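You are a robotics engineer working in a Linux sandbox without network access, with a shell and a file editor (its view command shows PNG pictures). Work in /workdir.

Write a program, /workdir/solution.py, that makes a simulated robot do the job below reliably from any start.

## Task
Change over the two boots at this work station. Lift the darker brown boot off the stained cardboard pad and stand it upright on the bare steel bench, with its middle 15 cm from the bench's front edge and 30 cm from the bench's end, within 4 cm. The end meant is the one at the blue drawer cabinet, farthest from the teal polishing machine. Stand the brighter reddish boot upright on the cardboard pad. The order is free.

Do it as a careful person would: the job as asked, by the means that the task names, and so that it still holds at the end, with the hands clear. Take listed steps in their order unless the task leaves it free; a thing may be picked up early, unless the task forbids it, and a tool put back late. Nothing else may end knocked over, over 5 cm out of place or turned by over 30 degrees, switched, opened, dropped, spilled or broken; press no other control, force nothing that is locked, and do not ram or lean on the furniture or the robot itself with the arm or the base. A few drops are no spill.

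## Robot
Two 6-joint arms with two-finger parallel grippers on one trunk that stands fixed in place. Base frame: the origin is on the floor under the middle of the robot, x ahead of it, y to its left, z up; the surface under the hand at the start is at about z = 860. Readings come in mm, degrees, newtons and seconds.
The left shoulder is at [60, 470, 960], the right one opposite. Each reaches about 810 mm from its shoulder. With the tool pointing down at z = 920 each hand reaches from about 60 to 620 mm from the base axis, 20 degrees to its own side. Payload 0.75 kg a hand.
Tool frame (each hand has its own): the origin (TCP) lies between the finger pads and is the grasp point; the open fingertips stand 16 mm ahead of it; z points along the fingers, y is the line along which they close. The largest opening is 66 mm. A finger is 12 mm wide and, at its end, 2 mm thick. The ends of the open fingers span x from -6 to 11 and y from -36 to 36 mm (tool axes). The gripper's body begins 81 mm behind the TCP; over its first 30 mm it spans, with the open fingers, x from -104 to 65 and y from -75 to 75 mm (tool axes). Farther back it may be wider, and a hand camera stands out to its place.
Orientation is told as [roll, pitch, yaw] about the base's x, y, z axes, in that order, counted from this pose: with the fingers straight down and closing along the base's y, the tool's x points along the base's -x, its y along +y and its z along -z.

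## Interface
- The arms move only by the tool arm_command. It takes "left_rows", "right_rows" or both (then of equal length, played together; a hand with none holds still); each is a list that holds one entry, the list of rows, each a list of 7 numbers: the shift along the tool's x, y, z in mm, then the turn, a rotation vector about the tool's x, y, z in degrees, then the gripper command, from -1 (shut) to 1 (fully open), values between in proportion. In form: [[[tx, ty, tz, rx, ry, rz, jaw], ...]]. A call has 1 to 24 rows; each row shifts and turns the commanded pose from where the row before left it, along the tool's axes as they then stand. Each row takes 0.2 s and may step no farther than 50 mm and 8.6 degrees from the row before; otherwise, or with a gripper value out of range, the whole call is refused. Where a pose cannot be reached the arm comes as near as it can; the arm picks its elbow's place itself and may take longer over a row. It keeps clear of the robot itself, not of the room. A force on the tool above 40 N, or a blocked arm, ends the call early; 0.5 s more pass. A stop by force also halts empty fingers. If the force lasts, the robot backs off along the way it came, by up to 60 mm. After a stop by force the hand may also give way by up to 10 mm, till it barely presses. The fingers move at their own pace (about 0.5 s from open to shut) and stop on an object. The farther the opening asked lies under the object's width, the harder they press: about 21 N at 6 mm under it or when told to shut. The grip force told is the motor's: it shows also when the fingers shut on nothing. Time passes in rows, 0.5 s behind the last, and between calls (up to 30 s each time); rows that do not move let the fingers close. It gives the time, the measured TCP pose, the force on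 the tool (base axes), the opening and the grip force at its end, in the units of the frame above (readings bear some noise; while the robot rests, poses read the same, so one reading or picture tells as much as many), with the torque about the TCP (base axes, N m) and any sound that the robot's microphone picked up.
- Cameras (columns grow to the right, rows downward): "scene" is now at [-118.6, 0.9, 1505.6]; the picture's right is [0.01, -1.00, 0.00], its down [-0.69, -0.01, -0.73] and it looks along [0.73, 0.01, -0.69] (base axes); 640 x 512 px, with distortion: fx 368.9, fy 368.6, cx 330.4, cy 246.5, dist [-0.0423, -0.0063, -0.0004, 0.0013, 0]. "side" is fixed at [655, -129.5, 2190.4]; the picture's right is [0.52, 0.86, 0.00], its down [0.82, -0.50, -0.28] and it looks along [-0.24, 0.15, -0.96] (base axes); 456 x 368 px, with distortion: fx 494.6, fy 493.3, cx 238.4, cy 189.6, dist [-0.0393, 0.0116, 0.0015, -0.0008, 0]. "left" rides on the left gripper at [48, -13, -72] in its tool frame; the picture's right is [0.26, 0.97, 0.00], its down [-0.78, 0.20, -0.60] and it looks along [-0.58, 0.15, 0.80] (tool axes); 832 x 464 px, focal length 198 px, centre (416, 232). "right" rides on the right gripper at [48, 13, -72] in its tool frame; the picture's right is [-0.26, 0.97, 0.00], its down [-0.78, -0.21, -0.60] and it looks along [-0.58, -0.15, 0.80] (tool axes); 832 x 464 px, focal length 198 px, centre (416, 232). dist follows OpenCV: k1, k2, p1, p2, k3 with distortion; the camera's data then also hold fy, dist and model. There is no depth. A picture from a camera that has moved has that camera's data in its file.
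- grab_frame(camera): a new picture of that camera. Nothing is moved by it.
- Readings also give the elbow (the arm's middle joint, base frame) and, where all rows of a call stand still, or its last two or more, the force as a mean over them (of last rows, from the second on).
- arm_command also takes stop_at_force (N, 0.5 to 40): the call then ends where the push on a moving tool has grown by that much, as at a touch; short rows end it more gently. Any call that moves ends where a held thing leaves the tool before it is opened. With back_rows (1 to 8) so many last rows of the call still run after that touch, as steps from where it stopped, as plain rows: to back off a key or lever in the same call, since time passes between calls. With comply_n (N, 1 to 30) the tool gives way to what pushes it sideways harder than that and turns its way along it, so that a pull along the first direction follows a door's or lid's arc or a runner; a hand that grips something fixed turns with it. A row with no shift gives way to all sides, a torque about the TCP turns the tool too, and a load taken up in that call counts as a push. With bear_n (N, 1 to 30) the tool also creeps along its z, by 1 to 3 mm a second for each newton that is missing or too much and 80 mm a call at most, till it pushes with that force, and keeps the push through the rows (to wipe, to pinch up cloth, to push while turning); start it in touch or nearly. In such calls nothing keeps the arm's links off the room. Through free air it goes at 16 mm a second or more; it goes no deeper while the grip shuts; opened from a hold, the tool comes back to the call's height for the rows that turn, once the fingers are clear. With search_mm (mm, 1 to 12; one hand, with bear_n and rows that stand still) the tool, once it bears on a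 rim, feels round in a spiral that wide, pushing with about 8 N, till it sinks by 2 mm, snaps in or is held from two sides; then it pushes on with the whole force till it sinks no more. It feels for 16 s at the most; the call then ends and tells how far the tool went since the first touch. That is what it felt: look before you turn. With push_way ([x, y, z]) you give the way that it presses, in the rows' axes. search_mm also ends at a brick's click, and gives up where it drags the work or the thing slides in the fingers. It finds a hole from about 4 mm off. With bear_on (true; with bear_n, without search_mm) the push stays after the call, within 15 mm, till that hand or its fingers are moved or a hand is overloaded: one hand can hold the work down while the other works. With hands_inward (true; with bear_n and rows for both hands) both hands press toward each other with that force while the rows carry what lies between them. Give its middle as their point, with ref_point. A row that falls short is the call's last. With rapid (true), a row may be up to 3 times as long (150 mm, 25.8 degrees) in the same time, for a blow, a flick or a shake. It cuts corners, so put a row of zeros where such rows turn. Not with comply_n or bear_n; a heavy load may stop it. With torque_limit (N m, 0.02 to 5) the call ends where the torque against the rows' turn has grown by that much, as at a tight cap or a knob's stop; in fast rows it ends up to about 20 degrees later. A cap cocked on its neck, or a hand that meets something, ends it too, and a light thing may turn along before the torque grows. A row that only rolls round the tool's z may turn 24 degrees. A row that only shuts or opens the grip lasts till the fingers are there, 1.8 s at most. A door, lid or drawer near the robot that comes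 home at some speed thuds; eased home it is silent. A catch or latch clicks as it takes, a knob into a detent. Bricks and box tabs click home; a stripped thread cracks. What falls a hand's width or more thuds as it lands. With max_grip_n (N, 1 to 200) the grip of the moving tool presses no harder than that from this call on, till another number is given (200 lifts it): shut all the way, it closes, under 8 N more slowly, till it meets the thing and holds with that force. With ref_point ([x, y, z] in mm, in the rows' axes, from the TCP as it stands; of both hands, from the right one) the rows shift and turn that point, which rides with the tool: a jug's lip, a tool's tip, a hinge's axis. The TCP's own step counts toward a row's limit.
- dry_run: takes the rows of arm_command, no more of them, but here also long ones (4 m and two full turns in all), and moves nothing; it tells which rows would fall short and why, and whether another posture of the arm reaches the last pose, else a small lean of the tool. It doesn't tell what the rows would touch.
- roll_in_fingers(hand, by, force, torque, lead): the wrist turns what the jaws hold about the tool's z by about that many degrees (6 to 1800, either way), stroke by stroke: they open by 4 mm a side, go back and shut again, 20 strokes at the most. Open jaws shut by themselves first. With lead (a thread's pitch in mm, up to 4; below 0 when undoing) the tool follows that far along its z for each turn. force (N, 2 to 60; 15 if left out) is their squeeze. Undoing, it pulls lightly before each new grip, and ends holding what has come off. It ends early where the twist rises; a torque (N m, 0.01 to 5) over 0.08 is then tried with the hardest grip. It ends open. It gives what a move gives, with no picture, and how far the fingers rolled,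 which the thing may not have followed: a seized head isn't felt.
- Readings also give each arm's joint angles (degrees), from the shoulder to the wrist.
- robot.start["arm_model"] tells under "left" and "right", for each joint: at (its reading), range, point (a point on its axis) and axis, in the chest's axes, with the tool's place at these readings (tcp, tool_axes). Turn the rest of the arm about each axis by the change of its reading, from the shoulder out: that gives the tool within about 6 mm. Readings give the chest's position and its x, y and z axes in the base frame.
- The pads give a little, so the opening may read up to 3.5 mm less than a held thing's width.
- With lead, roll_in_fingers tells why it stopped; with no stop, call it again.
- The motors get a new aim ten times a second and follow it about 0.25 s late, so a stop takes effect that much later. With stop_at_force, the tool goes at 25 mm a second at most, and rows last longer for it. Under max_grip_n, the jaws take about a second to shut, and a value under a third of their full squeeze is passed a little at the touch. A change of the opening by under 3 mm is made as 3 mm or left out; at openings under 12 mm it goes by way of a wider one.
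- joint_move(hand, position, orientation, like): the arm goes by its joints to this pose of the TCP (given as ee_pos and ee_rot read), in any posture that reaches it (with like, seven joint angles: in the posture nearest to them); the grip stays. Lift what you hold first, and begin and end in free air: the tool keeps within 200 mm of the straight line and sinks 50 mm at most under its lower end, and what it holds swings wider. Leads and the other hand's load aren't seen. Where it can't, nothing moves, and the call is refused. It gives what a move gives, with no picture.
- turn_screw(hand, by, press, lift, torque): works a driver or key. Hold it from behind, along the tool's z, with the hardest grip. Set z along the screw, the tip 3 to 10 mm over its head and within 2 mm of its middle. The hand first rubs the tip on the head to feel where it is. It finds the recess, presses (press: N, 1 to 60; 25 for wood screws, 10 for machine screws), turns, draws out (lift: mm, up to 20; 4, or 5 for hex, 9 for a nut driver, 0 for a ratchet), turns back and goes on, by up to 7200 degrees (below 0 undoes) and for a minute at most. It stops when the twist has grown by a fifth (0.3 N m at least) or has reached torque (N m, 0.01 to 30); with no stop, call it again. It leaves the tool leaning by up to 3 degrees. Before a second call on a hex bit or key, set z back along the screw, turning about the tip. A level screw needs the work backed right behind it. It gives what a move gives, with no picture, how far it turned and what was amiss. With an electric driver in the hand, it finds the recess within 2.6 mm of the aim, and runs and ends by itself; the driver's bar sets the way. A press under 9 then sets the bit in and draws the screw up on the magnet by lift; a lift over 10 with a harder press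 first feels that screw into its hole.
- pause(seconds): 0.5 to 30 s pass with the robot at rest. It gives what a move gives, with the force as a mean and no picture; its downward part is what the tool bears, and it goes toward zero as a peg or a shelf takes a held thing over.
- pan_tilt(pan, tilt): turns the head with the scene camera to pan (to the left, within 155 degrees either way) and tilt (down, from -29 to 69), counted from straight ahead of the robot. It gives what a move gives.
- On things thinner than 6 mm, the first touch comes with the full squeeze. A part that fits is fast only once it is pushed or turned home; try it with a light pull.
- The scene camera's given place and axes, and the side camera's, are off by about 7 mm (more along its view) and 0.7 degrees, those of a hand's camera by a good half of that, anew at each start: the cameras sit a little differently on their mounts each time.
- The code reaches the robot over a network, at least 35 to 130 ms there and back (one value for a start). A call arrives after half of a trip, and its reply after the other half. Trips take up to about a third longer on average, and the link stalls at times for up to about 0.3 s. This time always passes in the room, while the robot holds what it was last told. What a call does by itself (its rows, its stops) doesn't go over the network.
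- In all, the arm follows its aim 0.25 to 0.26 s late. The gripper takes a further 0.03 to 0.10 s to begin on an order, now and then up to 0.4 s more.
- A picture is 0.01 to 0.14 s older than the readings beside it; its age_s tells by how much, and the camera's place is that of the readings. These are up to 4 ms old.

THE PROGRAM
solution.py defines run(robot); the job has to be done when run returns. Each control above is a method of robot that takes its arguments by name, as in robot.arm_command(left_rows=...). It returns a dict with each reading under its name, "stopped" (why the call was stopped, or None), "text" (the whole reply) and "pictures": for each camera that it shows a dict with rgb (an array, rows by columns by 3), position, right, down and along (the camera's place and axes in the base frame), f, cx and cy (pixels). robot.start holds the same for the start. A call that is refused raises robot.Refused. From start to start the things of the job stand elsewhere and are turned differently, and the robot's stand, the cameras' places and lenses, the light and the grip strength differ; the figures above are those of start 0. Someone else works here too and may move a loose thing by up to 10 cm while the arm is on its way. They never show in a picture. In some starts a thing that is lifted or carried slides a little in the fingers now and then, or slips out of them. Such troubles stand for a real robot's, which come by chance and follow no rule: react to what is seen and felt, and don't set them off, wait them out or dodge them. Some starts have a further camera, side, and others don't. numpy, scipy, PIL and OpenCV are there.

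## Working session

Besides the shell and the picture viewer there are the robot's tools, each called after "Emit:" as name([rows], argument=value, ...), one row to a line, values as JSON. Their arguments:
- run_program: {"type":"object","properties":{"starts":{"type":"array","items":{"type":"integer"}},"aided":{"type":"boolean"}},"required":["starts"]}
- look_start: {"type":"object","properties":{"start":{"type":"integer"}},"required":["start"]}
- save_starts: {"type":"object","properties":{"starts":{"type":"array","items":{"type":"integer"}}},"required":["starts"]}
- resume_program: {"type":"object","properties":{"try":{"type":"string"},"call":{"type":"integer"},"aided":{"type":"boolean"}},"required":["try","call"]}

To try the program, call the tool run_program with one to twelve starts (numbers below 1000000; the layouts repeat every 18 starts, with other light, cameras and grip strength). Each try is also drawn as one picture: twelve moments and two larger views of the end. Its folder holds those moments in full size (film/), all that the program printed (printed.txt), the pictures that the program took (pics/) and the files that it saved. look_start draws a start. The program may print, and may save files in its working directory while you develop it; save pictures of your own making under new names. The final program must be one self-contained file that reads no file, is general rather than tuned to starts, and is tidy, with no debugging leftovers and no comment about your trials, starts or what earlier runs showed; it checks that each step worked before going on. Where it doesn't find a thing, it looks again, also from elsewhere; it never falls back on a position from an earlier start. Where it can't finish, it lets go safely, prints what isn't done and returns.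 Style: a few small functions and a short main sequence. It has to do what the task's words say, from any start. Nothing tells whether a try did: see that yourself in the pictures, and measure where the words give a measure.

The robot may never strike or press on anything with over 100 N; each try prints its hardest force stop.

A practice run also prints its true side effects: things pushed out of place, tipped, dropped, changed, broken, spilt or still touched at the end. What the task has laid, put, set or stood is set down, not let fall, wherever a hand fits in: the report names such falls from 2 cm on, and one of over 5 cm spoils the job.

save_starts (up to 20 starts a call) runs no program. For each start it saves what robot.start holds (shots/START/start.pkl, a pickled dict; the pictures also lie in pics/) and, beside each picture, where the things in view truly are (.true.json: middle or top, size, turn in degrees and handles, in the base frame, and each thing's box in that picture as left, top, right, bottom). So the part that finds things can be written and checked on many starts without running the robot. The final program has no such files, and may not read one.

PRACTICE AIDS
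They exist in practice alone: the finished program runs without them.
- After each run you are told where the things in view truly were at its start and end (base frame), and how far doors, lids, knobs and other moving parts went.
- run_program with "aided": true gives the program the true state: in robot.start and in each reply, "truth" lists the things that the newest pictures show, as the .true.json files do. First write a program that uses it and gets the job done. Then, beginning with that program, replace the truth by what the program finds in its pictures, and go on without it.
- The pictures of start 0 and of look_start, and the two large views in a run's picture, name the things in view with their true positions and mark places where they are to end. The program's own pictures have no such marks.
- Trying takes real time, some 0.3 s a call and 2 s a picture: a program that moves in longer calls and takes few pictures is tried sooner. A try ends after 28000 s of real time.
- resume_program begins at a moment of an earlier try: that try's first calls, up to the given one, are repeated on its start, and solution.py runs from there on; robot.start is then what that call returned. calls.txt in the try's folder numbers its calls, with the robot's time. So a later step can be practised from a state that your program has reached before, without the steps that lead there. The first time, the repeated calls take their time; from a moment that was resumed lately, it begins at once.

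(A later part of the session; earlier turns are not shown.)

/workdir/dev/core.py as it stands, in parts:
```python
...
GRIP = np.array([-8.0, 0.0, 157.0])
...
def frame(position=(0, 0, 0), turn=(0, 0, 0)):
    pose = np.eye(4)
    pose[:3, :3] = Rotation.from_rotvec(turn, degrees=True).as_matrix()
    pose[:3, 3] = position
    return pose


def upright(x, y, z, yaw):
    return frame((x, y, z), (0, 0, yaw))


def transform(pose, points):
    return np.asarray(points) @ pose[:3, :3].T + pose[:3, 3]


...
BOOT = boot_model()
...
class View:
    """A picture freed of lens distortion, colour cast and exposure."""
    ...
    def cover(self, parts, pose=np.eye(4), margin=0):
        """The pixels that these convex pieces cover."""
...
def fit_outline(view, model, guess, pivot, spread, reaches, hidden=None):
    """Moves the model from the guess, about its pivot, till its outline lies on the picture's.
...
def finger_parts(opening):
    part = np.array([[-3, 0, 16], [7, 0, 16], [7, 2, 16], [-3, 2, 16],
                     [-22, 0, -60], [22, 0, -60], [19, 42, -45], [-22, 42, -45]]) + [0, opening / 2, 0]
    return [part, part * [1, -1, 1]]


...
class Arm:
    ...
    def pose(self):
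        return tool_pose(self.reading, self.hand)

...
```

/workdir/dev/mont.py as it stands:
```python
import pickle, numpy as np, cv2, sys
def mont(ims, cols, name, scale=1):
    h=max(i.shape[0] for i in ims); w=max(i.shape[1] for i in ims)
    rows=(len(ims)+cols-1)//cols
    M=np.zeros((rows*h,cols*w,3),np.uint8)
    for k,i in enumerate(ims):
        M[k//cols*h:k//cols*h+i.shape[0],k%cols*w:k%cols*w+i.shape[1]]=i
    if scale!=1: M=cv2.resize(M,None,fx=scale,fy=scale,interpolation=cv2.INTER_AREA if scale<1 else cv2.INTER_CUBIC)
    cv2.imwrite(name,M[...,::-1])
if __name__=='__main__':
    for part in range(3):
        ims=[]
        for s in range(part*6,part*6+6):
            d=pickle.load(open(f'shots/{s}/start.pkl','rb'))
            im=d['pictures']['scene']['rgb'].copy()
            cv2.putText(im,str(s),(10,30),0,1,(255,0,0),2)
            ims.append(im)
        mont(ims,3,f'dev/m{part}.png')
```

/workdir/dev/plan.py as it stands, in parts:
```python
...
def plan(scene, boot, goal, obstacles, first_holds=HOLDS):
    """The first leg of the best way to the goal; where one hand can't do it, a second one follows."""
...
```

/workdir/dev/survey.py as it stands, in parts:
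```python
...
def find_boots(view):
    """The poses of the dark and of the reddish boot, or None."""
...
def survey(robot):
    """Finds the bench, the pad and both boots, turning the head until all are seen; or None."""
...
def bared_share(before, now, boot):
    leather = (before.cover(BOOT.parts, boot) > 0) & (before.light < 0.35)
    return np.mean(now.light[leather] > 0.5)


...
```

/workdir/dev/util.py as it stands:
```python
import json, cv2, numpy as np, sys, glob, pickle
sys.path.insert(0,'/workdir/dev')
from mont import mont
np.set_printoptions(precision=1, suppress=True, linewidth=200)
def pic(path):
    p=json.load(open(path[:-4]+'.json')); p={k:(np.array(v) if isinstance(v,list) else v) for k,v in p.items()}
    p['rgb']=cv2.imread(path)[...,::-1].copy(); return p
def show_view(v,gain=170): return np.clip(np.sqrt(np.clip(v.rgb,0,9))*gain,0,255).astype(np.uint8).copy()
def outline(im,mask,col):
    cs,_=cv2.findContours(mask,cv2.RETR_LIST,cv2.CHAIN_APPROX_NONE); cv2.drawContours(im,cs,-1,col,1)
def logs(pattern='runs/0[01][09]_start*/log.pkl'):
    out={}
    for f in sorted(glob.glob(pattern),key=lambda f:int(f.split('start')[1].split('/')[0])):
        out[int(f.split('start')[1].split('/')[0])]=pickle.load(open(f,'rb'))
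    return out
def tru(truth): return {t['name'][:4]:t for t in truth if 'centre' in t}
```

```bash
cd /workdir && cut -c1-190 runs/011_start19/printed.txt | grep -v "let_go"
```

```text
SURVEY t10 bench (349,-445,860 y0) pad (286,666,0 y90) [435. 219.] {'dark': '(277,616,0 y92)', 'reddish': '(75,609,0 y89)'} | true dark(629,179,962 y90 t0 f864) redd(425,172,959 y91 t0 f860)
  plan ('left', -1, 45) cost 872 obst 1 (621,173,860 y92) -> (483,-68,860 y32) span 589 599 592
  plan ('left', -1, 45) cost 126 obst 0 (621,173,860 y92) -> (422,11,860 y82) span 589 589 573
MOVE reddish Goal(place=(np.float64(86.89966457363442), np.float64(795.5708207534447)), yaw=90, on_pad=False)
  plan ('left', -1, 25) cost 50 obst 1 (419,164,860 y89) -> (429,351,860 y89) span 522 522 429
    see 0.85 grip [ 434.9  166.1 1011.9] ypr [88.3 -2.2  0.5] moved [ 10.2 -16.2  -5.1] tcp in boot [-7.7 88.7 99.6]
  plan ('left', -1, 25) cost 50 obst 1 (434,180,860 y89) -> (444,367,860 y89) span 520 520 434
    see 0.58 grip [ 428.6  167.1 1013. ] ypr [89.6 -1.5 -2.4] moved [0.9 6.3 1. ] tcp in boot [-7.   6.  63.3]
    take t23 [ 430.7  163.6 1016.4] err [ 2.1 -3.5  3.4] [-0.5 -0.1 -0.5] span 502 w 65.9 redd(425,172,959 y91 t0 f860)
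    see 0.37 grip [ 427.3  165.7 1013.7] ypr [89.6 -1.9 -2.2] moved [-1.4  1.2  0.7] tcp in boot [-2.  -3.5  2.7]
    take t24 [ 429.3  166.8 1011.1] err [ 2.   1.1 -2.6] [-0.3  0.1  0.3] span 499 w 65.9 redd(425,172,959 y91 t0 f860)
    see 0.40 grip [ 425.6  164.8 1013.8] ypr [90.1 -2.1 -2.3] moved [-0.9  1.8  0.2] tcp in boot [ 1.9 -3.6 -2.9]
    take t24 [ 425.   165.7 1012. ] err [-0.6  0.9 -1.8] [ 0.4 -0.3  0. ] span 498 w 65.9 redd(425,172,959 y91 t0 f860)
    see 0.34 grip [ 427.5  164.6 1013.9] ypr [90.3 -2.  -2.6] moved [-0.2 -2.   0.1] tcp in boot [ 1.   2.6 -1.8]
    take t25 [ 425.1  164.9 1013.2] err [-2.4  0.3 -0.7] [ 0.1 -0.1 -0.2] span 500 w 65.9 redd(425,172,959 y91 t0 f860)
    see 0.33 grip [ 426.2  164.5 1013.9] ypr [90.4 -2.1 -3. ] moved [-0.1  1.3  0.1] tcp in boot [ 0.4  1.1 -0.7]
    grip -1 w 6.5 F 30 [ 426.   165.4 1014.4] redd(425,172,959 y82 t0 f860)
    carry t28 [ 424.7  164.1 1036.8] err [-1.3 -1.3 -9.6] [ 0.4  1.1 -0.1] span 516 w 6.5 redd(423,171,981 y82 t1 f881)
    carry t29 [ 426.1  164.7 1041.3] err [ 0.1 -0.7 -5.1] [ 0.5  0.7 -0.1] span 517 w 6.5 redd(425,172,986 y82 t1 f886)
    carry t31 [ 426.6  224.3 1054.1] err [ 1.1 -1.1  7.7] [-0.8 -0.8  0.1] span 481 w 6.5 redd(427,230,998 y82 t2 f896)
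    carry t33 [ 426.2  286.  1047. ] err [1.2 0.6 0.6] [-0.6  0.2  0. ] span 446 w 6.5 redd(426,291,991 y82 t1 f890)
    carry t35 [ 435.6  353.3 1047.5] err [-0.7  0.7  1.1] [-0.5 -0.1  0.1] span 423 w 6.5 redd(436,359,991 y82 t1 f890)
    carry t37 [ 435.8  352.1 1015. ] err [-0.5 -0.5  6.6] [-0.7 -0.6  0.2] span 402 w 6.5 redd(436,358,959 y82 t1 f860)
    carry t38 [ 435.8  351.9 1014.9] err [-0.5 -0.7  6.5] [-0.6 -0.7  0.1] span 402 w 6.5 redd(436,358,959 y82 t1 f860)
    grip 1 w 65.7 F 0 [ 437.8  353.6 1007.1] redd(438,357,959 y81 t0 f860)
SURVEY t46 bench (349,-445,860 y0) pad (286,665,0 y90) [435.3 219.7] {'dark': '(278,615,0 y92)', 'reddish': '(88,788,0 y80)'} | true dark(629,179,962 y90 t0 f864) redd(438,357,959 y81 t0 f86
MOVE dark Goal(place=(150, 300), yaw=None, on_pad=False)
  plan ('left', -1, 45) cost 126 obst 1 (621,173,860 y92) -> (423,11,860 y82) span 590 590 573
    see 0.93 grip [ 638.3  172.8 1020. ] ypr [90.7 -2.7  0.5] moved [  7.5 -17.    3. ] tcp in boot [ -8.8 177.2  88.8]
  plan ('left', -1, 45) cost 130 obst 1 (637,188,860 y92) -> (438,6,860 y82) span 592 592 583
    see 0.79 grip [ 634.9  173.1 1019.4] ypr [90.2 -2.7  0.3] moved [ 0.3  3.4 -0.6] tcp in boot [-5.4 19.1 59.6]
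    take t57 [ 636.1  171.1 1026.5] err [ 1.2 -2.   7.1] [-0.6 -0.4 -0.1] span 581 w 65.5 dark(629,179,962 y90 t0 f864)
    see 0.70 grip [ 633.4  172.2 1018.2] ypr [90.  -2.9  0.3] moved [-1.   1.5 -1.2] tcp in boot [-0.6 -2.7  8.3]
    take t58 [ 635.3  171.6 1026.5] err [ 1.9 -0.6  8.3] [-1.3 -1.3  0.6] span 578 w 65.9 dark(629,179,962 y90 t0 f864)
    see 0.76 grip [ 632.5  172.2 1018.2] ypr [89.8 -2.9  0.2] moved [ 0.   0.8 -0. ] tcp in boot [-0.1 -2.7  8.3]
    take t59 [ 631.8  171.6 1026.2] err [-0.7 -0.6  8. ] [-1.3 -1.   0.6] span 576 w 65.9 dark(626,179,963 y90 t1 f863)
    see 0.70 grip [ 630.1  172.4 1019. ] ypr [89.2 -3.1 -0.2] moved [0.3 2.5 0.8] tcp in boot [-0.4 -1.8  7.2]
    take t60 [ 628.9  171.1 1026.8] err [-1.2 -1.3  7.8] [-0.8 -0.7  0.3] span 574 w 65.9 dark(624,179,964 y90 t3 f863)
    see 0.62 grip [ 627.9  172.  1020.1] ypr [88.6 -3.3 -0.5] moved [-0.4  2.2  1.2] tcp in boot [-0.5 -1.1  6.7]
    take t61 [ 627.2  170.5 1027.1] err [-0.7 -1.5  7. ] [-0.5 -0.5 -0.2] span 572 w 65.9 dark(622,179,965 y90 t4 f863)
    see 0.61 grip [ 626.3  172.4 1022. ] ypr [88.4 -3.  -1. ] moved [0.5 1.6 1.9] tcp in boot [-1.6 -1.1  5.2]
    grip -1 w 12.7 F 30 [ 629.   176.6 1025.2] dark(626,189,962 y75 t0 f864)
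    carry t64 [ 628.9  175.8 1026.2] err [ -0.1  -0.8 -31. ] [0.8 2.8 0.7] span 582 w 12.2 dark(626,188,963 y76 t1 f864)
    carry t65 [ 629.7  174.3 1030.1] err [  0.7  -2.3 -27.1] [ 1.9  2.7 -0.9] span 584 w 11.6 dark(628,188,967 y75 t2 f864)
    carry t68 [ 566.1  124.2 1062.3] err [1.3 2.6 5.1] [ 0.5 -0.9  0.7] span 530 w 11.2 dark(575,134,1001 y47 t4 f894)
    carry t70 [ 503.8   79.1 1057.8] err [-1.3 -1.9  0.6] [ 0.2 -0.6 -0.6] span 515 w 11.2 dark(512,88,997 y46 t4 f891)
    carry t73 [ 424.7   -2.  1062.7] err [-4.   1.6  5.5] [ 0.3 -0.6 -0.5] span 575 w 11.2 dark(428,9,1000 y65 t3 f895)
    carry t75 [ 427.8   -5.7 1024.9] err [-0.9 -2.1  5.7] [-0.7  0.   0.3] span 566 w 11.2 dark(431,5,962 y66 t3 f860)
    carry t76 [ 428.8   -5.4 1024.1] err [ 0.1 -1.8  4.9] [-0.6 -0.5 -0.1] span 564 w 11.2 dark(432,5,961 y66 t3 f859)
    grip 1 w 65.4 F 0 [ 430.    -4.4 1025.3] dark(434,0,958 y66 t0 f860)
SURVEY t86 bench (350,-446,860 y1) pad (292,665,0 y89) [436. 220.] {'dark': '(85,442,0 y67)', 'reddish': '(94,788,0 y79)'} | true dark(434,0,958 y66 t0 f860) redd(438,357,959 y81 t0 f860) st
MOVE dark Goal(place=(150, 300), yaw=None, on_pad=False)
  plan ('right', -1, 35) cost 73 obst 1 (427,-2,860 y68) -> (495,-143,860 y108) span 599 599 499
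    see 0.95 grip [ 430.7   20.4 1033.9] ypr [72.8 -4.7  1.3] moved [30.2  5.1 16.9] tcp in boot [-35.6  97.9  77.9]
  plan ('right', -1, 45) cost 1171 obst 1 (434,41,860 y68) -> (501,-100,860 y108) span 630 630 496
    see 0.78 grip [ 430.1    5.9 1016.7] ypr [71.7 -1.3  1.3] moved [-15.4  -4.1 -16. ] tcp in boot [ 9.3 29.7 72.3]
    take t99 [ 429.4    9.5 1023.5] err [-0.7  3.6  6.8] [ 0.7 -0.8  0.5] span 579 w 65.9 dark(434,0,958 y66 t0 f860)
    see 0.46 grip [ 424.6    0.8 1010.9] ypr [71.5 -1.6  1.4] moved [-6.7  3.5 -5.7] tcp in boot [10.1 -1.5 12.4]
    take t100 [ 426.5    2.8 1022.6] err [ 1.9  2.  11.7] [ 1.  -0.9  0.5] span 571 w 65.2 dark(434,0,959 y66 t0 f860)
    see 0.47 grip [ 423.2    1.  1010.9] ypr [71.4 -1.7  1.6] moved [-0.3  1.4 -0.1] tcp in boot [ 3.1 -2.2 11.7]
    take t101 [ 425.    -0.8 1021.3] err [ 1.8 -1.8 10.4] [ 0.1 -1.1  0.6] span 568 w 64.4 dark(433,0,959 y66 t0 f860)
    see 0.51 grip [ 422.6    0.9 1010.6] ypr [71.6 -1.8  1.7] moved [-0.3  0.5 -0.3] tcp in boot [-0.5 -2.5 10.8]
    take t102 [ 425.    -0.7 1020.9] err [ 2.4 -1.6 10.3] [-0.  -1.   0.5] span 568 w 64.4 dark(433,0,959 y66 t0 f860)
    see 0.52 grip [ 422.3    1.2 1009.7] ypr [71.7 -2.1  1.2] moved [ 0.2  0.4 -0.9] tcp in boot [-0.6 -2.9 11.3]
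    take t103 [ 425.2   -0.5 1020.7] err [ 2.9 -1.7 11. ] [-0.2 -0.9  0.4] span 568 w 64.2 dark(433,0,959 y66 t0 f860)
    see 0.49 grip [ 422.     1.6 1009.5] ypr [71.9 -2.1  0.9] moved [ 0.3  0.4 -0.2] tcp in boot [-0.6 -3.5 11.3]
With the dark boot: the hand does not get to the boot.
SURVEY t112 bench (350,-446,860 y1) pad (292,665,0 y89) [436. 220.] {'dark': '(82,443,0 y67)', 'reddish': '(94,788,0 y79)'} | true dark(431,0,958 y67 t0 f860) redd(438,357,959 y81 t0 f860) s
MOVE dark Goal(place=(150, 300), yaw=None, on_pad=False)
  plan ('right', -1, 35) cost 74 obst 1 (424,-1,860 y68) -> (495,-143,860 y108) span 597 597 499
    see 0.99 grip [ 425.8   17.8 1015.9] ypr [73.  -1.   0.3] moved [26.4  5.9 -1.1] tcp in boot [-35.4  98.3  95. ]
  plan ('right', -1, 45) cost 439 obst 1 (428,28,860 y68) -> (499,-114,860 y108) span 616 616 486
    see 0.80 grip [ 427.4    5.3 1013.5] ypr [71.4 -0.5  1.3] moved [-11.5  -5.2  -2.1] tcp in boot [ 5.4 30.7 63.4]
    take t125 [ 427.4    9.3 1022.3] err [0.  4.  8.8] [ 0.4 -1.1  0.7] span 580 w 65.9 dark(431,0,958 y67 t0 f860)
    see 0.42 grip [ 422.1    1.7 1010.8] ypr [71.4 -0.7  0.9] moved [-5.1  3.8 -2.8] tcp in boot [ 9.  -2.5 11.4]
    take t126 [ 422.3    0.9 1020.6] err [ 0.2 -0.8  9.8] [ 0.6 -0.8  0.5] span 570 w 65.5 dark(431,0,958 y67 t0 f860)
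    see 0.58 grip [ 419.8    1.6 1011.3] ypr [71.8 -0.8  0.9] moved [-0.9  2.1  0.5] tcp in boot [ 0.3 -2.5  9.4]
    take t127 [ 422.7   -0.4 1019.8] err [ 2.9 -2.   8.5] [ 0.2 -0.6 -0.1] span 571 w 65.5 dark(431,0,958 y67 t0 f860)
    see 0.58 grip [ 419.6    2.  1011.7] ypr [72.2 -1.   0.9] moved [0.4 0.3 0.4] tcp in boot [-1.2 -3.6  8.2]
    take t128 [ 422.1    0.4 1019.8] err [ 2.5 -1.6  8.1] [-0.2 -0.9  0.1] span 569 w 65.7 dark(431,0,958 y67 t0 f860)
    see 0.57 grip [ 419.     2.4 1011.3] ypr [72.6 -1.1  0.7] moved [ 0.2  0.7 -0.4] tcp in boot [-0.8 -3.5  8.6]
    take t129 [ 421.6    1.2 1019.6] err [ 2.6 -1.2  8.3] [-0.3 -0.8  0.3] span 568 w 65.2 dark(431,0,959 y67 t0 f860)
    see 0.54 grip [ 418.8    2.6 1011.8] ypr [72.7 -1.   0.7] moved [0.2 0.2 0.5] tcp in boot [-0.4 -3.   7.9]
    grip -1 w 12.7 F 31 [ 420.     3.2 1017.2] dark(434,5,958 y53 t0 f860)
    carry t132 [ 419.3    3.5 1018.4] err [ -0.7   0.3 -30.8] [-1.   2.2 -1.5] span 576 w 12.0 dark(433,5,958 y52 t0 f860)
    carry t134 [ 417.2    4.7 1021.9] err [ -2.8   1.5 -27.3] [-2.2  2.7 -0. ] span 577 w 11.8 dark(430,5,961 y54 t1 f860)
    carry t136 [ 431.9  -55.7 1051.2] err [1.8 2.4 2. ] [ 0.2 -0.2  0.1] span 497 w 11.6 dark(445,-52,986 y75 t1 f884)
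    carry t138 [ 476.8 -118.7 1048.7] err [ 1.1 -1.9 -0.5] [ 0.2  0.4 -0.1] span 466 w 11.6 dark(481,-113,978 y86 t2 f878)
    carry t140 [ 504.  -141.1 1051.4] err [-4.4 -3.   2.2] [0.4 0.5 0.5] span 467 w 11.6 dark(500,-133,977 y98 t4 f874)
    carry t142 [ 513.1 -135.9 1033. ] err [ 4.7  2.2 21.8] [ 1.4 -1.8  0.1] span 460 w 11.2 dark(512,-127,959 y98 t1 f860)
    carry t143 [ 512.2 -135.6 1032.3] err [ 3.8  2.5 21.1] [ 1.7 -2.8  0. ] span 456 w 11.2 dark(512,-126,959 y98 t0 f860)
    grip 1 w 65.5 F 0 [ 510.7 -133.6 1034.3] dark(512,-126,959 y98 t0 f860)
SURVEY t153 bench (349,-445,860 y0) pad (289,666,0 y90) [438. 220.] {'dark': '(154,317,0 y102)', 'reddish': '(88,788,0 y80)'} | true dark(508,-127,958 y100 t0 f860) redd(438,357,959 y81 t0 f
MOVE reddish Goal(place=array([288.8, 665.6]), yaw=np.float64(89.5), on_pad=True)
  plan ('left', -1, 45) cost 62 obst 1 (430,344,860 y80) -> (632,223,860 y90) span 357 568 568
    see 0.92 grip [ 447.6  351.7 1016.1] ypr [80.1 -2.5  0.4] moved [ 18.7 -15.8  -0.9] tcp in boot [-17.7 176.3 106.1]
  plan ('left', -1, 45) cost 62 obst 1 (449,367,860 y80) -> (651,246,860 y90) span 361 572 572
    see 0.84 grip [ 444.1  351.6 1014.6] ypr [79.  -2.4  0.6] moved [-0.8  3.3 -1.6] tcp in boot [-2.3 22.6 52.1]
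    take t163 [ 448.9  349.2 1023.1] err [ 4.8 -2.4  8.5] [-0.2 -0.6 -0.2] span 337 w 65.5 redd(438,357,959 y81 t0 f860)
    see 0.55 grip [ 445.5  350.6 1013.7] ypr [78.8 -2.6  0.6] moved [-0.7 -1.6 -0.9] tcp in boot [-0.3 -3.5  9.5]
    take t164 [ 449.3  349.3 1023. ] err [ 3.8 -1.3  9.3] [-1.6 -1.8  0.6] span 333 w 65.0 redd(438,357,958 y81 t0 f860)
    see 0.55 grip [ 445.6  350.5 1013.9] ypr [78.7 -2.6  0.6] moved [-0.1 -0.1  0.2] tcp in boot [-0.  -3.7  9.1]
    take t165 [ 448.2  349.9 1022.4] err [ 2.6 -0.6  8.5] [-2.2 -1.5  1.2] span 333 w 64.8 redd(437,357,959 y81 t0 f860)
    see 0.52 grip [ 445.3  350.5 1014.1] ypr [78.6 -2.6  0.7] moved [-0.1  0.4  0.2] tcp in boot [ 0.4 -2.9  8.4]
    take t166 [ 446.7  350.1 1021.7] err [ 1.4 -0.4  7.6] [-2.3 -1.1  1.4] span 333 w 64.4 redd(436,357,959 y81 t1 f860)
    see 0.47 grip [ 444.4  350.8 1014.7] ypr [78.6 -2.6  0.7] moved [0.2 0.9 0.6] tcp in boot [ 0.1 -2.3  7.1]
    take t167 [ 445.6  349.7 1022.1] err [ 1.2 -1.1  7.4] [-1.8 -0.8  0.9] span 333 w 64.4 redd(435,357,960 y81 t1 f860)
    see 0.46 grip [ 444.4  350.8 1014.8] ypr [78.5 -2.7  0.6] moved [-0.   0.   0.1] tcp in boot [-0.5 -1.3  7.3]
    grip -1 w 23.2 F 30 [ 443.9  349.9 1020.9] redd(435,369,959 y79 t0 f860)
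    carry t174 [ 435.8  353.7 1022.8] err [ -8.1   3.8 -30.1] [ 3.9  4.2 -1.4] span 341 w 11.6 redd(432,367,962 y77 t3 f859)
    carry t176 [ 442.8  348.9 1037.5] err [ -1.1  -1.  -15.4] [ 2.6  2.5 -1.3] span 351 w 8.6 redd(445,361,976 y82 t10 f866)
    carry t178 [ 503.8  349.8 1054.5] err [-0.1 -0.6  1.6] [-0.1  0.2 -0. ] span 396 w 8.6 redd(509,359,993 y84 t13 f884)
    carry t180 [ 565.4  312.3 1052.8] err [ 1.2  1.4 -0.1] [-0.2  0.2 -0. ] span 455 w 8.6 redd(571,322,991 y84 t12 f883)
    carry t182 [ 626.2  250.6 1054. ] err [ 1.4 -0.9  1.1] [ 0.2 -0.3  0.3] span 527 w 8.6 redd(632,261,992 y84 t13 f885)
    carry t184 [ 649.5  226.8 1052. ] err [ 0.8 -1.7 -0.9] [-0.1  0.2 -0.4] span 569 w 8.6 redd(653,238,990 y93 t12 f882)
    carry t186 [ 648.6  222.3 1032.8] err [-0.1 -6.2 17.9] [-0.3 -1.4 -0.8] span 557 w 8.6 redd(653,234,971 y92 t13 f862)
    carry t187 [ 647.5  222.1 1032.7] err [-1.2 -6.4 17.8] [-0.8 -2.2 -0.7] span 554 w 8.6 redd(653,234,971 y92 t14 f861)
    grip 1 w 65.4 F 0 [ 652.   233.2 1029.7] redd(658,231,970 y93 t12 f861)
SURVEY t196 bench (349,-445,860 y0) pad (291,664,0 y90) [436.5 217. ] {'dark': '(154,318,0 y102)', 'reddish': '(311,650,0 y63)'} | true dark(508,-127,958 y100 t0 f860) redd(661,215,962 y65 t
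MOVE reddish Goal(place=array([290.6, 664.5]), yaw=np.float64(90.14374566078187), on_pad=True)
  plan ('left', -1, 45) cost 60 obst 1 (654,207,860 y63) -> (634,222,860 y93) span 562 575 575
    see 0.87 grip [ 662.   205.6 1013.6] ypr [63.2 -2.2  0.2] moved [10.1 -8.1 -3.4] tcp in boot [ -5.3 171.4  94.4]
  plan ('left', -1, 45) cost 62 obst 1 (668,218,860 y63) -> (648,233,860 y93) span 569 580 580
    see 0.70 grip [ 664.1  207.5 1017. ] ypr [62.7 -2.   0.7] moved [ 2.8 -1.   3.3] tcp in boot [-8.8 21.3 54.9]
    take t207 [ 666.1  204.6 1026.4] err [ 2.  -2.9  9.4] [-0.1 -1.  -0.2] span 555 w 65.5 redd(661,215,962 y65 t0 f864)
    see 0.59 grip [ 664.9  205.8 1015.8] ypr [62.3 -2.3  0.6] moved [-1.2 -1.5 -1.1] tcp in boot [-0.1 -1.5 10.6]
    take t208 [ 666.6  204.3 1025.7] err [ 1.7 -1.5  9.9] [-1.3 -0.9  0.5] span 554 w 65.2 redd(662,214,962 y65 t0 f864)
    see 0.67 grip [ 663.5  205.9 1016.2] ypr [61.6 -2.3  0.4] moved [-0.6  1.3  0.3] tcp in boot [ 0.4 -3.4  9.6]
    take t209 [ 664.8  204.5 1024.9] err [ 1.3 -1.4  8.7] [-2.3 -0.5  1. ] span 552 w 65.4 redd(661,215,963 y65 t1 f864)
    see 0.68 grip [ 662.3  206.2 1016.6] ypr [61.3 -2.4  0.2] moved [-0.3  1.2  0.5] tcp in boot [ 0.1 -2.9  8.3]
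    take t210 [ 662.2  205.3 1025.8] err [-0.1 -0.9  9.2] [-1.2 -0.7  0.5] span 550 w 65.5 redd(659,215,964 y65 t2 f863)
    see 0.66 grip [ 662.7  205.9 1017.2] ypr [61.3 -2.6  0.3] moved [-0.  -0.5  0.6] tcp in boot [-0.4  0.2  8.7]
    take t211 [ 661.8  205.5 1025.9] err [-0.9 -0.4  8.7] [-1.  -0.7  0.3] span 550 w 65.4 redd(659,216,964 y65 t2 f863)
    see 0.63 grip [ 662.7  206.1 1016.9] ypr [61.1 -2.7  0.3] moved [ 0.2  0.1 -0.2] tcp in boot [-0.6  0.6  9. ]
    grip -1 w 15.4 F 30 [ 661.6  207.1 1024.1] redd(660,224,963 y62 t1 f863)
    carry t218 [ 660.3  208.4 1024. ] err [ -1.3   1.3 -32.1] [ 2.9  2.9 -1. ] span 560 w 13.1 redd(659,224,963 y61 t1 f864)
    carry t219 [ 661.2  207.2 1028.7] err [ -0.4   0.1 -27.4] [ 2.5  2.6 -1.1] span 561 w 10.4 redd(663,221,967 y63 t4 f863)
    carry t222 [ 648.4  221.2 1062.4] err [0.3 1.1 6.3] [-0.4 -0.6  0.1] span 578 w 10.1 redd(647,232,999 y94 t8 f892)
    carry t224 [ 648.8  214.6 1032. ] err [ 0.7 -5.5 13.9] [ 0.2 -1.4 -0.7] span 567 w 10.1 redd(648,227,968 y93 t8 f863)
    carry t225 [ 647.9  215.3 1031.8] err [-0.2 -4.8 13.7] [-0.3 -1.9 -0.9] span 564 w 10.1 redd(647,227,969 y93 t8 f863)
    grip 1 w 65.9 F 0 [ 649.1  217.6 1034. ] redd(658,226,965 y90 t3 f863)
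SURVEY t234 bench (349,-445,860 y0) pad (292,674,0 y90) [436. 218.] {'dark': '(154,317,0 y102)', 'reddish': '(304,651,0 y74)'} | true dark(508,-127,958 y100 t0 f860) redd(655,216,962 y75 t0 
END t234 dark(508,-127,958 y100 t0 f860) redd(655,216,962 y75 t0 f864) stai(647,239,862 y90 t0 f860)
```

```bash
cd /workdir && cat > dev/t17.py <<'EOF'
from util import *
exec(open('dev/core.py').read()+open('dev/survey.py').read()+open('dev/plan.py').read())
fs=sorted(glob.glob('runs/011_start21/pics/*_scene.png')); print([f[-13:] for f in fs])
a,b=View(pic(fs[-3])),View(pic(fs[-2]))
B=find_boots(a); ia,ib=show_view(a,220),show_view(b,220)
for n in B:
    m=(a.cover(BOOT.parts,B[n])>0)&(a.light<0.35); print(n,bared_share(a,b,B[n]))
    ib[m&(b.light>0.5)]=(255,0,255); outline(ia,a.cover(BOOT.parts,B[n]),(0,255,0))
mont([ia[120:380,:400],ib[120:380,:400]],2,'dev/a.png',2)
EOF
python3 dev/t17.py
cat > dev/t18.py <<'EOF'
from util import *
exec(open('dev/core.py').read()+open('dev/survey.py').read()+open('dev/plan.py').read())
ims=[]
for s,L in logs('runs/011_*/log.pkl').items():
    k=0
    for l in L:
        if l[0]=='see': stand=l[4]
        if l[0] not in('held','shut'): continue
        _,name,p,truth,mount,err,w,hold=l
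        v=View(p); tool=v.pose@inv(mount); v.pose=tool@err@mount
        if l[0]=='shut': last=inv(hold); k=0; T0=tru(truth).get(name); print(s,name,'stand ypr',Rotation.from_matrix(stand[:3,:3]).as_euler('ZYX',degrees=True))
        hid=v.cover(finger_parts(w),tool,3)
        b,sh=max((fit_outline(v,BOOT,tool@g,GRIP,(3,4,5,4,4,8),(25,18,12,8,5,3,3),hid) for g in (last,inv(hold),inv(hold)@frame(GRIP,(0,0,-12))@frame(-GRIP))),key=lambda f:f[1])
        last=inv(tool)@b; t=tru(truth).get(name)
        rel=inv(stand)@b
        ypr=Rotation.from_matrix(b[:3,:3]).as_euler('ZYX',degrees=True)-Rotation.from_matrix(stand[:3,:3]).as_euler('ZYX',degrees=True)*[0,1,1]
        lev=upright(*transform(b,GRIP),ypr[0])@frame(turn=(ypr[2],ypr[1],0))@frame(-GRIP)
        low=transform(lev,BOOT.parts[0])[:,2].min()-(transform(stand,GRIP)[2]-GRIP[2])
        if t and k in(0,2,4,5): print('   ',l[0],'%.2f'%sh,'tcp',transform(inv(b),tool[:3,3])-GRIP,'ypr',ypr,'tilt %.0f low %.0f'%(norm(ypr[1:]),low),'| true yaw',t['yaw'],'tilt',t['tilt'],'low',t['foot_top_z'][0]-T0['foot_top_z'][0])
        if k==4:
            im=show_view(v,210); outline(im,v.cover(BOOT.parts,b),(0,255,0)); ims.append(im[:300])
        k+=1
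mont(ims[:15],3,'dev/b.png',0.75)
EOF
python3 dev/t18.py
```

```text
['000_scene.png', '008_scene.png', '012_scene.png', '015_scene.png', '027_scene.png', '030_scene.png', '033_scene.png', '036_scene.png', '047_scene.png', '051_scene.png', '054_scene.png', '058_scene.png', '061_scene.png', '065_scene.png', '068_scene.png', '072_scene.png', '075_scene.png', '079_scene.png', '082_scene.png', '086_scene.png', '089_scene.png', '093_scene.png', '096_scene.png', '100_scene.png', '103_scene.png', '107_scene.png', '110_scene.png', '113_scene.png', '116_scene.png', '119_scene.png', '122_scene.png']
dark 0.02867383512544803
reddish 0.0
18 dark stand ypr [94.9  2.6  1.7]
    shut 0.30 tcp [ 8.4 -2.3  1.1] ypr [81.4 -1.4  1.1] tilt 2 low -3 | true yaw 78.0 tilt 0 low 0.0
    held 0.20 tcp [ 8.4 -1.  -0.7] ypr [85.1 -2.  -0.6] tilt 2 low 17 | true yaw 79.0 tilt 1 low 16.0
    held 0.30 tcp [ 8.4  1.  -2. ] ypr [54.3 -1.4 -0.7] tilt 2 low 33 | true yaw 49.0 tilt 2 low 27.0
    held 0.60 tcp [ 7.1  0.2 -0.2] ypr [25.1 -1.4 -2. ] tilt 2 low 36 | true yaw 19.0 tilt 2 low 29.0
18 redd stand ypr [-88.3  -1.4  -2.8]
    shut 0.10 tcp [-0.3  2.1 -4. ] ypr [-91.8  -1.8  -1.9] tilt 3 low -3 | true yaw -83.0 tilt 0 low 0.0
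    held 0.48 tcp [-1.6  4.5 -1.3] ypr [-89.6   3.6   9.9] tilt 10 low 20 | true yaw -91.0 tilt 12 low 16.0
    held 0.47 tcp [-4.5  4.2 -1.1] ypr [-88.9   3.5  10.3] tilt 11 low 20 | true yaw -91.0 tilt 12 low 15.0
    held 0.45 tcp [-1.2  4.1 -1.5] ypr [-89.6   3.   10.1] tilt 11 low 19 | true yaw -91.0 tilt 12 low 11.0
19 redd stand ypr [90.4 -2.1 -3. ]
    shut 0.81 tcp [-1.8  8.7 -2. ] ypr [75.5  0.8  8.4] tilt 8 low -4 | true yaw 82.0 tilt 0 low 0.0
    held 0.82 tcp [-2.2  9.3 -2.2] ypr [75.3  0.8  9.3] tilt 9 low 23 | true yaw 82.0 tilt 0 low 28.0
    held 0.78 tcp [-2.4  7.7 -1.6] ypr [76.2  1.9  7.4] tilt 8 low 26 | true yaw 82.0 tilt 1 low 29.0
    held 0.79 tcp [-2.2  7.9 -1.5] ypr [76.1  1.8  7.4] tilt 8 low 27 | true yaw 82.0 tilt 1 low 30.0
19 dark stand ypr [88.4 -3.  -1. ]
    shut 0.60 tcp [ 4.8 -4.3  5. ] ypr [75.7 -1.1  1.6] tilt 2 low -5 | true yaw 75.0 tilt 0 low 0.0
    held 0.73 tcp [-2.2 -3.4  3.9] ypr [73.6 -1.1  2.8] tilt 3 low 1 | true yaw 75.0 tilt 2 low 0.0
    held 0.73 tcp [-3.8 -1.5  6.5] ypr [45.9 -1.3 -1.5] tilt 2 low 27 | true yaw 46.0 tilt 4 low 27.0
    held 0.87 tcp [-0.5 -5.2  0.7] ypr [63.6 -0.5 -0.5] tilt 1 low 39 | true yaw 65.0 tilt 3 low 31.0
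19 dark stand ypr [72.7 -1.   0.7]
    shut 0.42 tcp [ 5.  -4.9  2.8] ypr [64.1 -1.3 -0.5] tilt 1 low -0 | true yaw 53.0 tilt 0 low 0.0
    held 0.49 tcp [-3.3  0.9  7.3] ypr [58.4  1.6  1.8] tilt 2 low -1 | true yaw 54.0 tilt 1 low 0.0
    held 0.51 tcp [-2.8 -5.1  7.6] ypr [91.9 -1.8 -3.9] tilt 4 low 25 | true yaw 86.0 tilt 2 low 17.0
    held 0.47 tcp [-2.5 -5.5  7.3] ypr [102.8  -2.1  -3.9] tilt 4 low 27 | true yaw 98.0 tilt 4 low 14.0
19 redd stand ypr [78.5 -2.7  0.6]
    shut 0.34 tcp [ 0.3 -1.8  1.8] ypr [78.7 -0.8  1. ] tilt 1 low 3 | true yaw 79.0 tilt 0 low 0.0
    held 0.56 tcp [-0.2 -4.8  0.5] ypr [72.1 -1.5 -3.2] tilt 4 low 18 | true yaw 82.0 tilt 10 low 6.0
    held 0.70 tcp [ -1.7 -10.    4.4] ypr [ 76.5  -0.1 -11.4] tilt 11 low 26 | true yaw 84.0 tilt 12 low 23.0
    held 0.61 tcp [ -1.2 -11.7   3.6] ypr [ 76.6  -0.5 -12.3] tilt 12 low 27 | true yaw 84.0 tilt 13 low 25.0
19 redd stand ypr [61.1 -2.7  0.3]
    shut 0.39 tcp [3.8 0.2 2.4] ypr [61.5 -0.7  1.7] tilt 2 low 2 | true yaw 62.0 tilt 1 low 0.0
    held 0.57 tcp [-3.  -2.2  4.5] ypr [59.6 -0.1 -2.1] tilt 2 low 6 | true yaw 63.0 tilt 4 low 1.0
    held 0.55 tcp [-5.3 -4.4  7.4] ypr [89.7 -0.4 -8. ] tilt 8 low 2 | true yaw 93.0 tilt 8 low 0.0
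    held 0.71 tcp [-4.  -5.6  6.5] ypr [90.4 -0.2 -9.5] tilt 9 low 3 | true yaw 93.0 tilt 8 low 0.0
20 dark stand ypr [92.3  0.5 -1.8]
    shut 0.63 tcp [1.7 0.6 3.6] ypr [83.7 -1.3 -0.1] tilt 1 low -2 | true yaw 78.0 tilt 0 low 0.0
    held 0.70 tcp [-3.8 -2.5  3.2] ypr [80.1 -1.6  0.4] tilt 2 low 12 | true yaw 78.0 tilt 2 low 11.0
    held 0.50 tcp [-2.8 -5.5  2.1] ypr [52.5 -1.7 -5.1] tilt 5 low -3 | true yaw 49.0 tilt 4 low -1.0
    held 0.47 tcp [-3.9 -3.4  3.9] ypr [50.5 -0.6 -3.2] tilt 3 low -1 | true yaw 48.0 tilt 4 low -1.0
20 dark stand ypr [50.6 -0.6 -0.2]
    shut 0.53 tcp [-6.5 -2.5  4.6] ypr [42.7  0.6  0.1] tilt 1 low -1 | true yaw 39.0 tilt 0 low 0.0
    held 0.70 tcp [-2.7 -6.4  4.1] ypr [47.2  0.1 -6.5] tilt 6 low 3 | true yaw 45.0 tilt 6 low -1.0
    held 0.61 tcp [-2.1 -7.   5.2] ypr [ 32.3   1.7 -13.6] tilt 14 low 20 | true yaw 30.0 tilt 14 low 17.0
    held 0.63 tcp [-0.6 -6.9  5.7] ypr [ 52.3   1.7 -13.9] tilt 14 low 21 | true yaw 50.0 tilt 13 low 17.0
20 dark stand ypr [69.4  0.6 -5.9]
    shut 0.54 tcp [-1.1 -2.1 -0.9] ypr [60.7 -0.2 -0.1] tilt 0 low -1 | true yaw 54.0 tilt 2 low 0.0
    held 0.59 tcp [-2.7 -3.4 -0.5] ypr [60.9  0.2 -0.4] tilt 0 low 31 | true yaw 54.0 tilt 2 low 33.0
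    held 0.61 tcp [-1.7 -3.7  0.2] ypr [62.2 -1.2 -2.1] tilt 2 low 27 | true yaw 55.0 tilt 4 low 25.0
    held 0.59 tcp [-1.8 -3.5  0.2] ypr [63.  -0.6 -2. ] tilt 2 low 0 | true yaw 56.0 tilt 4 low -1.0
20 redd stand ypr [102.4   0.8  -3.3]
    shut 0.13 tcp [ 4.1 -1.   2.6] ypr [102.9  -0.6  -2.1] tilt 2 low 4 | true yaw 95.0 tilt 0 low 0.0
    held 0.13 tcp [ 4.6 -3.   2.6] ypr [99.2 -2.6 -3. ] tilt 4 low 20 | true yaw 94.0 tilt 3 low 15.0
    held 0.57 tcp [-0.5 -7.5 -0.2] ypr [81.6  0.1 -2.5] tilt 2 low 38 | true yaw 85.0 tilt 4 low 27.0
    held 0.57 tcp [-2.5 -7.5  0.6] ypr [83.4  0.7 -4.4] tilt 4 low 35 | true yaw 85.0 tilt 4 low 27.0
21 redd stand ypr [91.8 -3.  -0.6]
    shut 0.60 tcp [ 1.2 -0.5 -1.5] ypr [85.   0.5  5.9] tilt 6 low -2 | true yaw 93.0 tilt 0 low 0.0
    held 0.65 tcp [ 0.8 -0.3 -1.5] ypr [87.9  2.8  3.2] tilt 4 low 27 | true yaw 96.0 tilt 4 low 23.0
    held 0.62 tcp [ 1.  -1.6 -1.6] ypr [87.6  3.   2.3] tilt 4 low 27 | true yaw 96.0 tilt 5 low 23.0
    held 0.62 tcp [ 1.2 -3.1 -1.1] ypr [87.2  1.5  1.9] tilt 2 low 2 | true yaw 95.0 tilt 4 low -2.0
24 dark stand ypr [95.9 -0.1  3.2]
    shut 0.27 tcp [1.8 2.3 6.6] ypr [95.  -2.5  0.5] tilt 3 low -7 | true yaw 88.0 tilt 1 low 0.0
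    held 0.40 tcp [-3.8  0.7  5.6] ypr [85.4 -0.6  2.1] tilt 2 low 4 | true yaw 82.0 tilt 1 low 5.0
    held 0.40 tcp [-1.6  0.1  7.1] ypr [63.1 -2.6 -1.9] tilt 3 low 38 | true yaw 63.0 tilt 5 low 42.0
    held 0.20 tcp [-0.9 -1.5  4. ] ypr [42.5  1.7  1.5] tilt 2 low 29 | true yaw 44.0 tilt 4 low 32.0
24 dark stand ypr [10.8  3.5 -0.8]
    shut 0.74 tcp [ 2.3  3.5 -5. ] ypr [21.4  0.9 -5.8] tilt 6 low 0 | true yaw 12.0 tilt 0 low 0.0
    held 0.70 tcp [-1.4  4.5 -1.5] ypr [11.7  3.4  1.8] tilt 4 low 25 | true yaw 10.0 tilt 4 low 23.0
    held 0.67 tcp [-1.   4.6 -1.4] ypr [32.4  1.9  2.2] tilt 3 low -0 | true yaw 30.0 tilt 1 low -1.0
    held 0.72 tcp [ 1.   5.1 -2.6] ypr [36.3  1.  -0.3] tilt 1 low 2 | true yaw 31.0 tilt 1 low -1.0
24 redd stand ypr [81.2  0.   1.7]
    shut 0.47 tcp [-1.2 -1.9 -3.1] ypr [74.7  0.5  2.6] tilt 3 low -2 | true yaw 74.0 tilt 0 low 0.0
    held 0.53 tcp [-0.  -2.  -5.7] ypr [74.2  3.3  3.7] tilt 5 low 27 | true yaw 77.0 tilt 3 low 25.0
    held 0.53 tcp [ 1.3 -4.  -5.7] ypr [72.8  3.1  3.3] tilt 5 low 28 | true yaw 77.0 tilt 3 low 27.0
    held 0.43 tcp [ 1.3 -3.8 -5.7] ypr [72.6  3.2  4. ] tilt 5 low 27 | true yaw 77.0 tilt 2 low 28.0
27 redd stand ypr [107.9   2.6  -2.5]
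    shut 0.46 tcp [-2.9 -3.1  0.8] ypr [102.9  -0.1  -0.5] tilt 1 low -1 | true yaw 104.0 tilt 0 low 0.0
    held 0.54 tcp [-2.8 -4.2  0.8] ypr [103.    1.   -0.9] tilt 1 low -1 | true yaw 105.0 tilt 1 low -1.0
27 redd stand ypr [99.8  2.8 -1.6]
    shut 0.49 tcp [-2.6 -0.4  1.1] ypr [92.6 -0.1  1.2] tilt 1 low -1 | true yaw 96.0 tilt 0 low 0.0
    held 0.50 tcp [-2.5  0.   0.6] ypr [93.   0.2  1.2] tilt 1 low 26 | true yaw 96.0 tilt 1 low 26.0
    held 0.63 tcp [-3.1  1.3 -0.3] ypr [81.7  1.3  2. ] tilt 2 low 31 | true yaw 87.0 tilt 3 low 26.0
    held 0.62 tcp [-3.2  3.1 -0. ] ypr [80.3  1.1  4.1] tilt 4 low 28 | true yaw 86.0 tilt 2 low 25.0
27 dark stand ypr [88.6  0.5 -3.1]
    shut 0.67 tcp [ 0.8 -6.5  1.5] ypr [72.6  0.1  1.9] tilt 2 low 1 | true yaw 76.0 tilt 0 low 0.0
    held 0.85 tcp [-3.5 -2.4  4.8] ypr [76.2 -1.6  1.2] tilt 2 low 8 | true yaw 76.0 tilt 2 low 7.0
    held 0.75 tcp [-3.3 -4.4  5. ] ypr [47.6 -0.7 -3.9] tilt 4 low 31 | true yaw 46.0 tilt 3 low 30.0
    held 0.84 tcp [-3.2 -4.3  4.9] ypr [38.8 -0.6 -2.8] tilt 3 low 27 | true yaw 37.0 tilt 1 low 26.0
27 dark stand ypr [63.5  2.2 -0.8]
    shut 0.44 tcp [ 0.5 -1.7 -0.2] ypr [56.5 -0.8  0.4] tilt 1 low -2 | true yaw 60.0 tilt 0 low 0.0
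    held 0.47 tcp [ 0.6 -1.8 -0.4] ypr [56.9  0.5  0.1] tilt 0 low 20 | true yaw 61.0 tilt 3 low 10.0
    held 0.60 tcp [-2.2 -3.7  0.1] ypr [66.9 -1.1 -2.2] tilt 2 low 31 | true yaw 70.0 tilt 3 low 31.0
    held 0.62 tcp [-2.1 -3.5 -0. ] ypr [67.2 -0.7 -2. ] tilt 2 low 30 | true yaw 70.0 tilt 3 low 30.0
27 redd stand ypr [83.1  1.9 -2.7]
    shut 0.38 tcp [ 5.4 -1.3 -0. ] ypr [82.1 -1.1  0.6] tilt 1 low 1 | true yaw 81.0 tilt 0 low 0.0
    held 0.50 tcp [ 5.1 -0.1 -0.2] ypr [81.1 -2.6 -2.7] tilt 4 low 24 | true yaw 81.0 tilt 4 low 18.0
    held 0.70 tcp [-1.  -7.   1.1] ypr [74.8 -1.  -3.2] tilt 3 low 31 | true yaw 82.0 tilt 5 low 25.0
    held 0.60 tcp [-1.3 -8.   0.6] ypr [77.3 -0.7 -4.4] tilt 4 low 30 | true yaw 82.0 tilt 5 low 25.0
```

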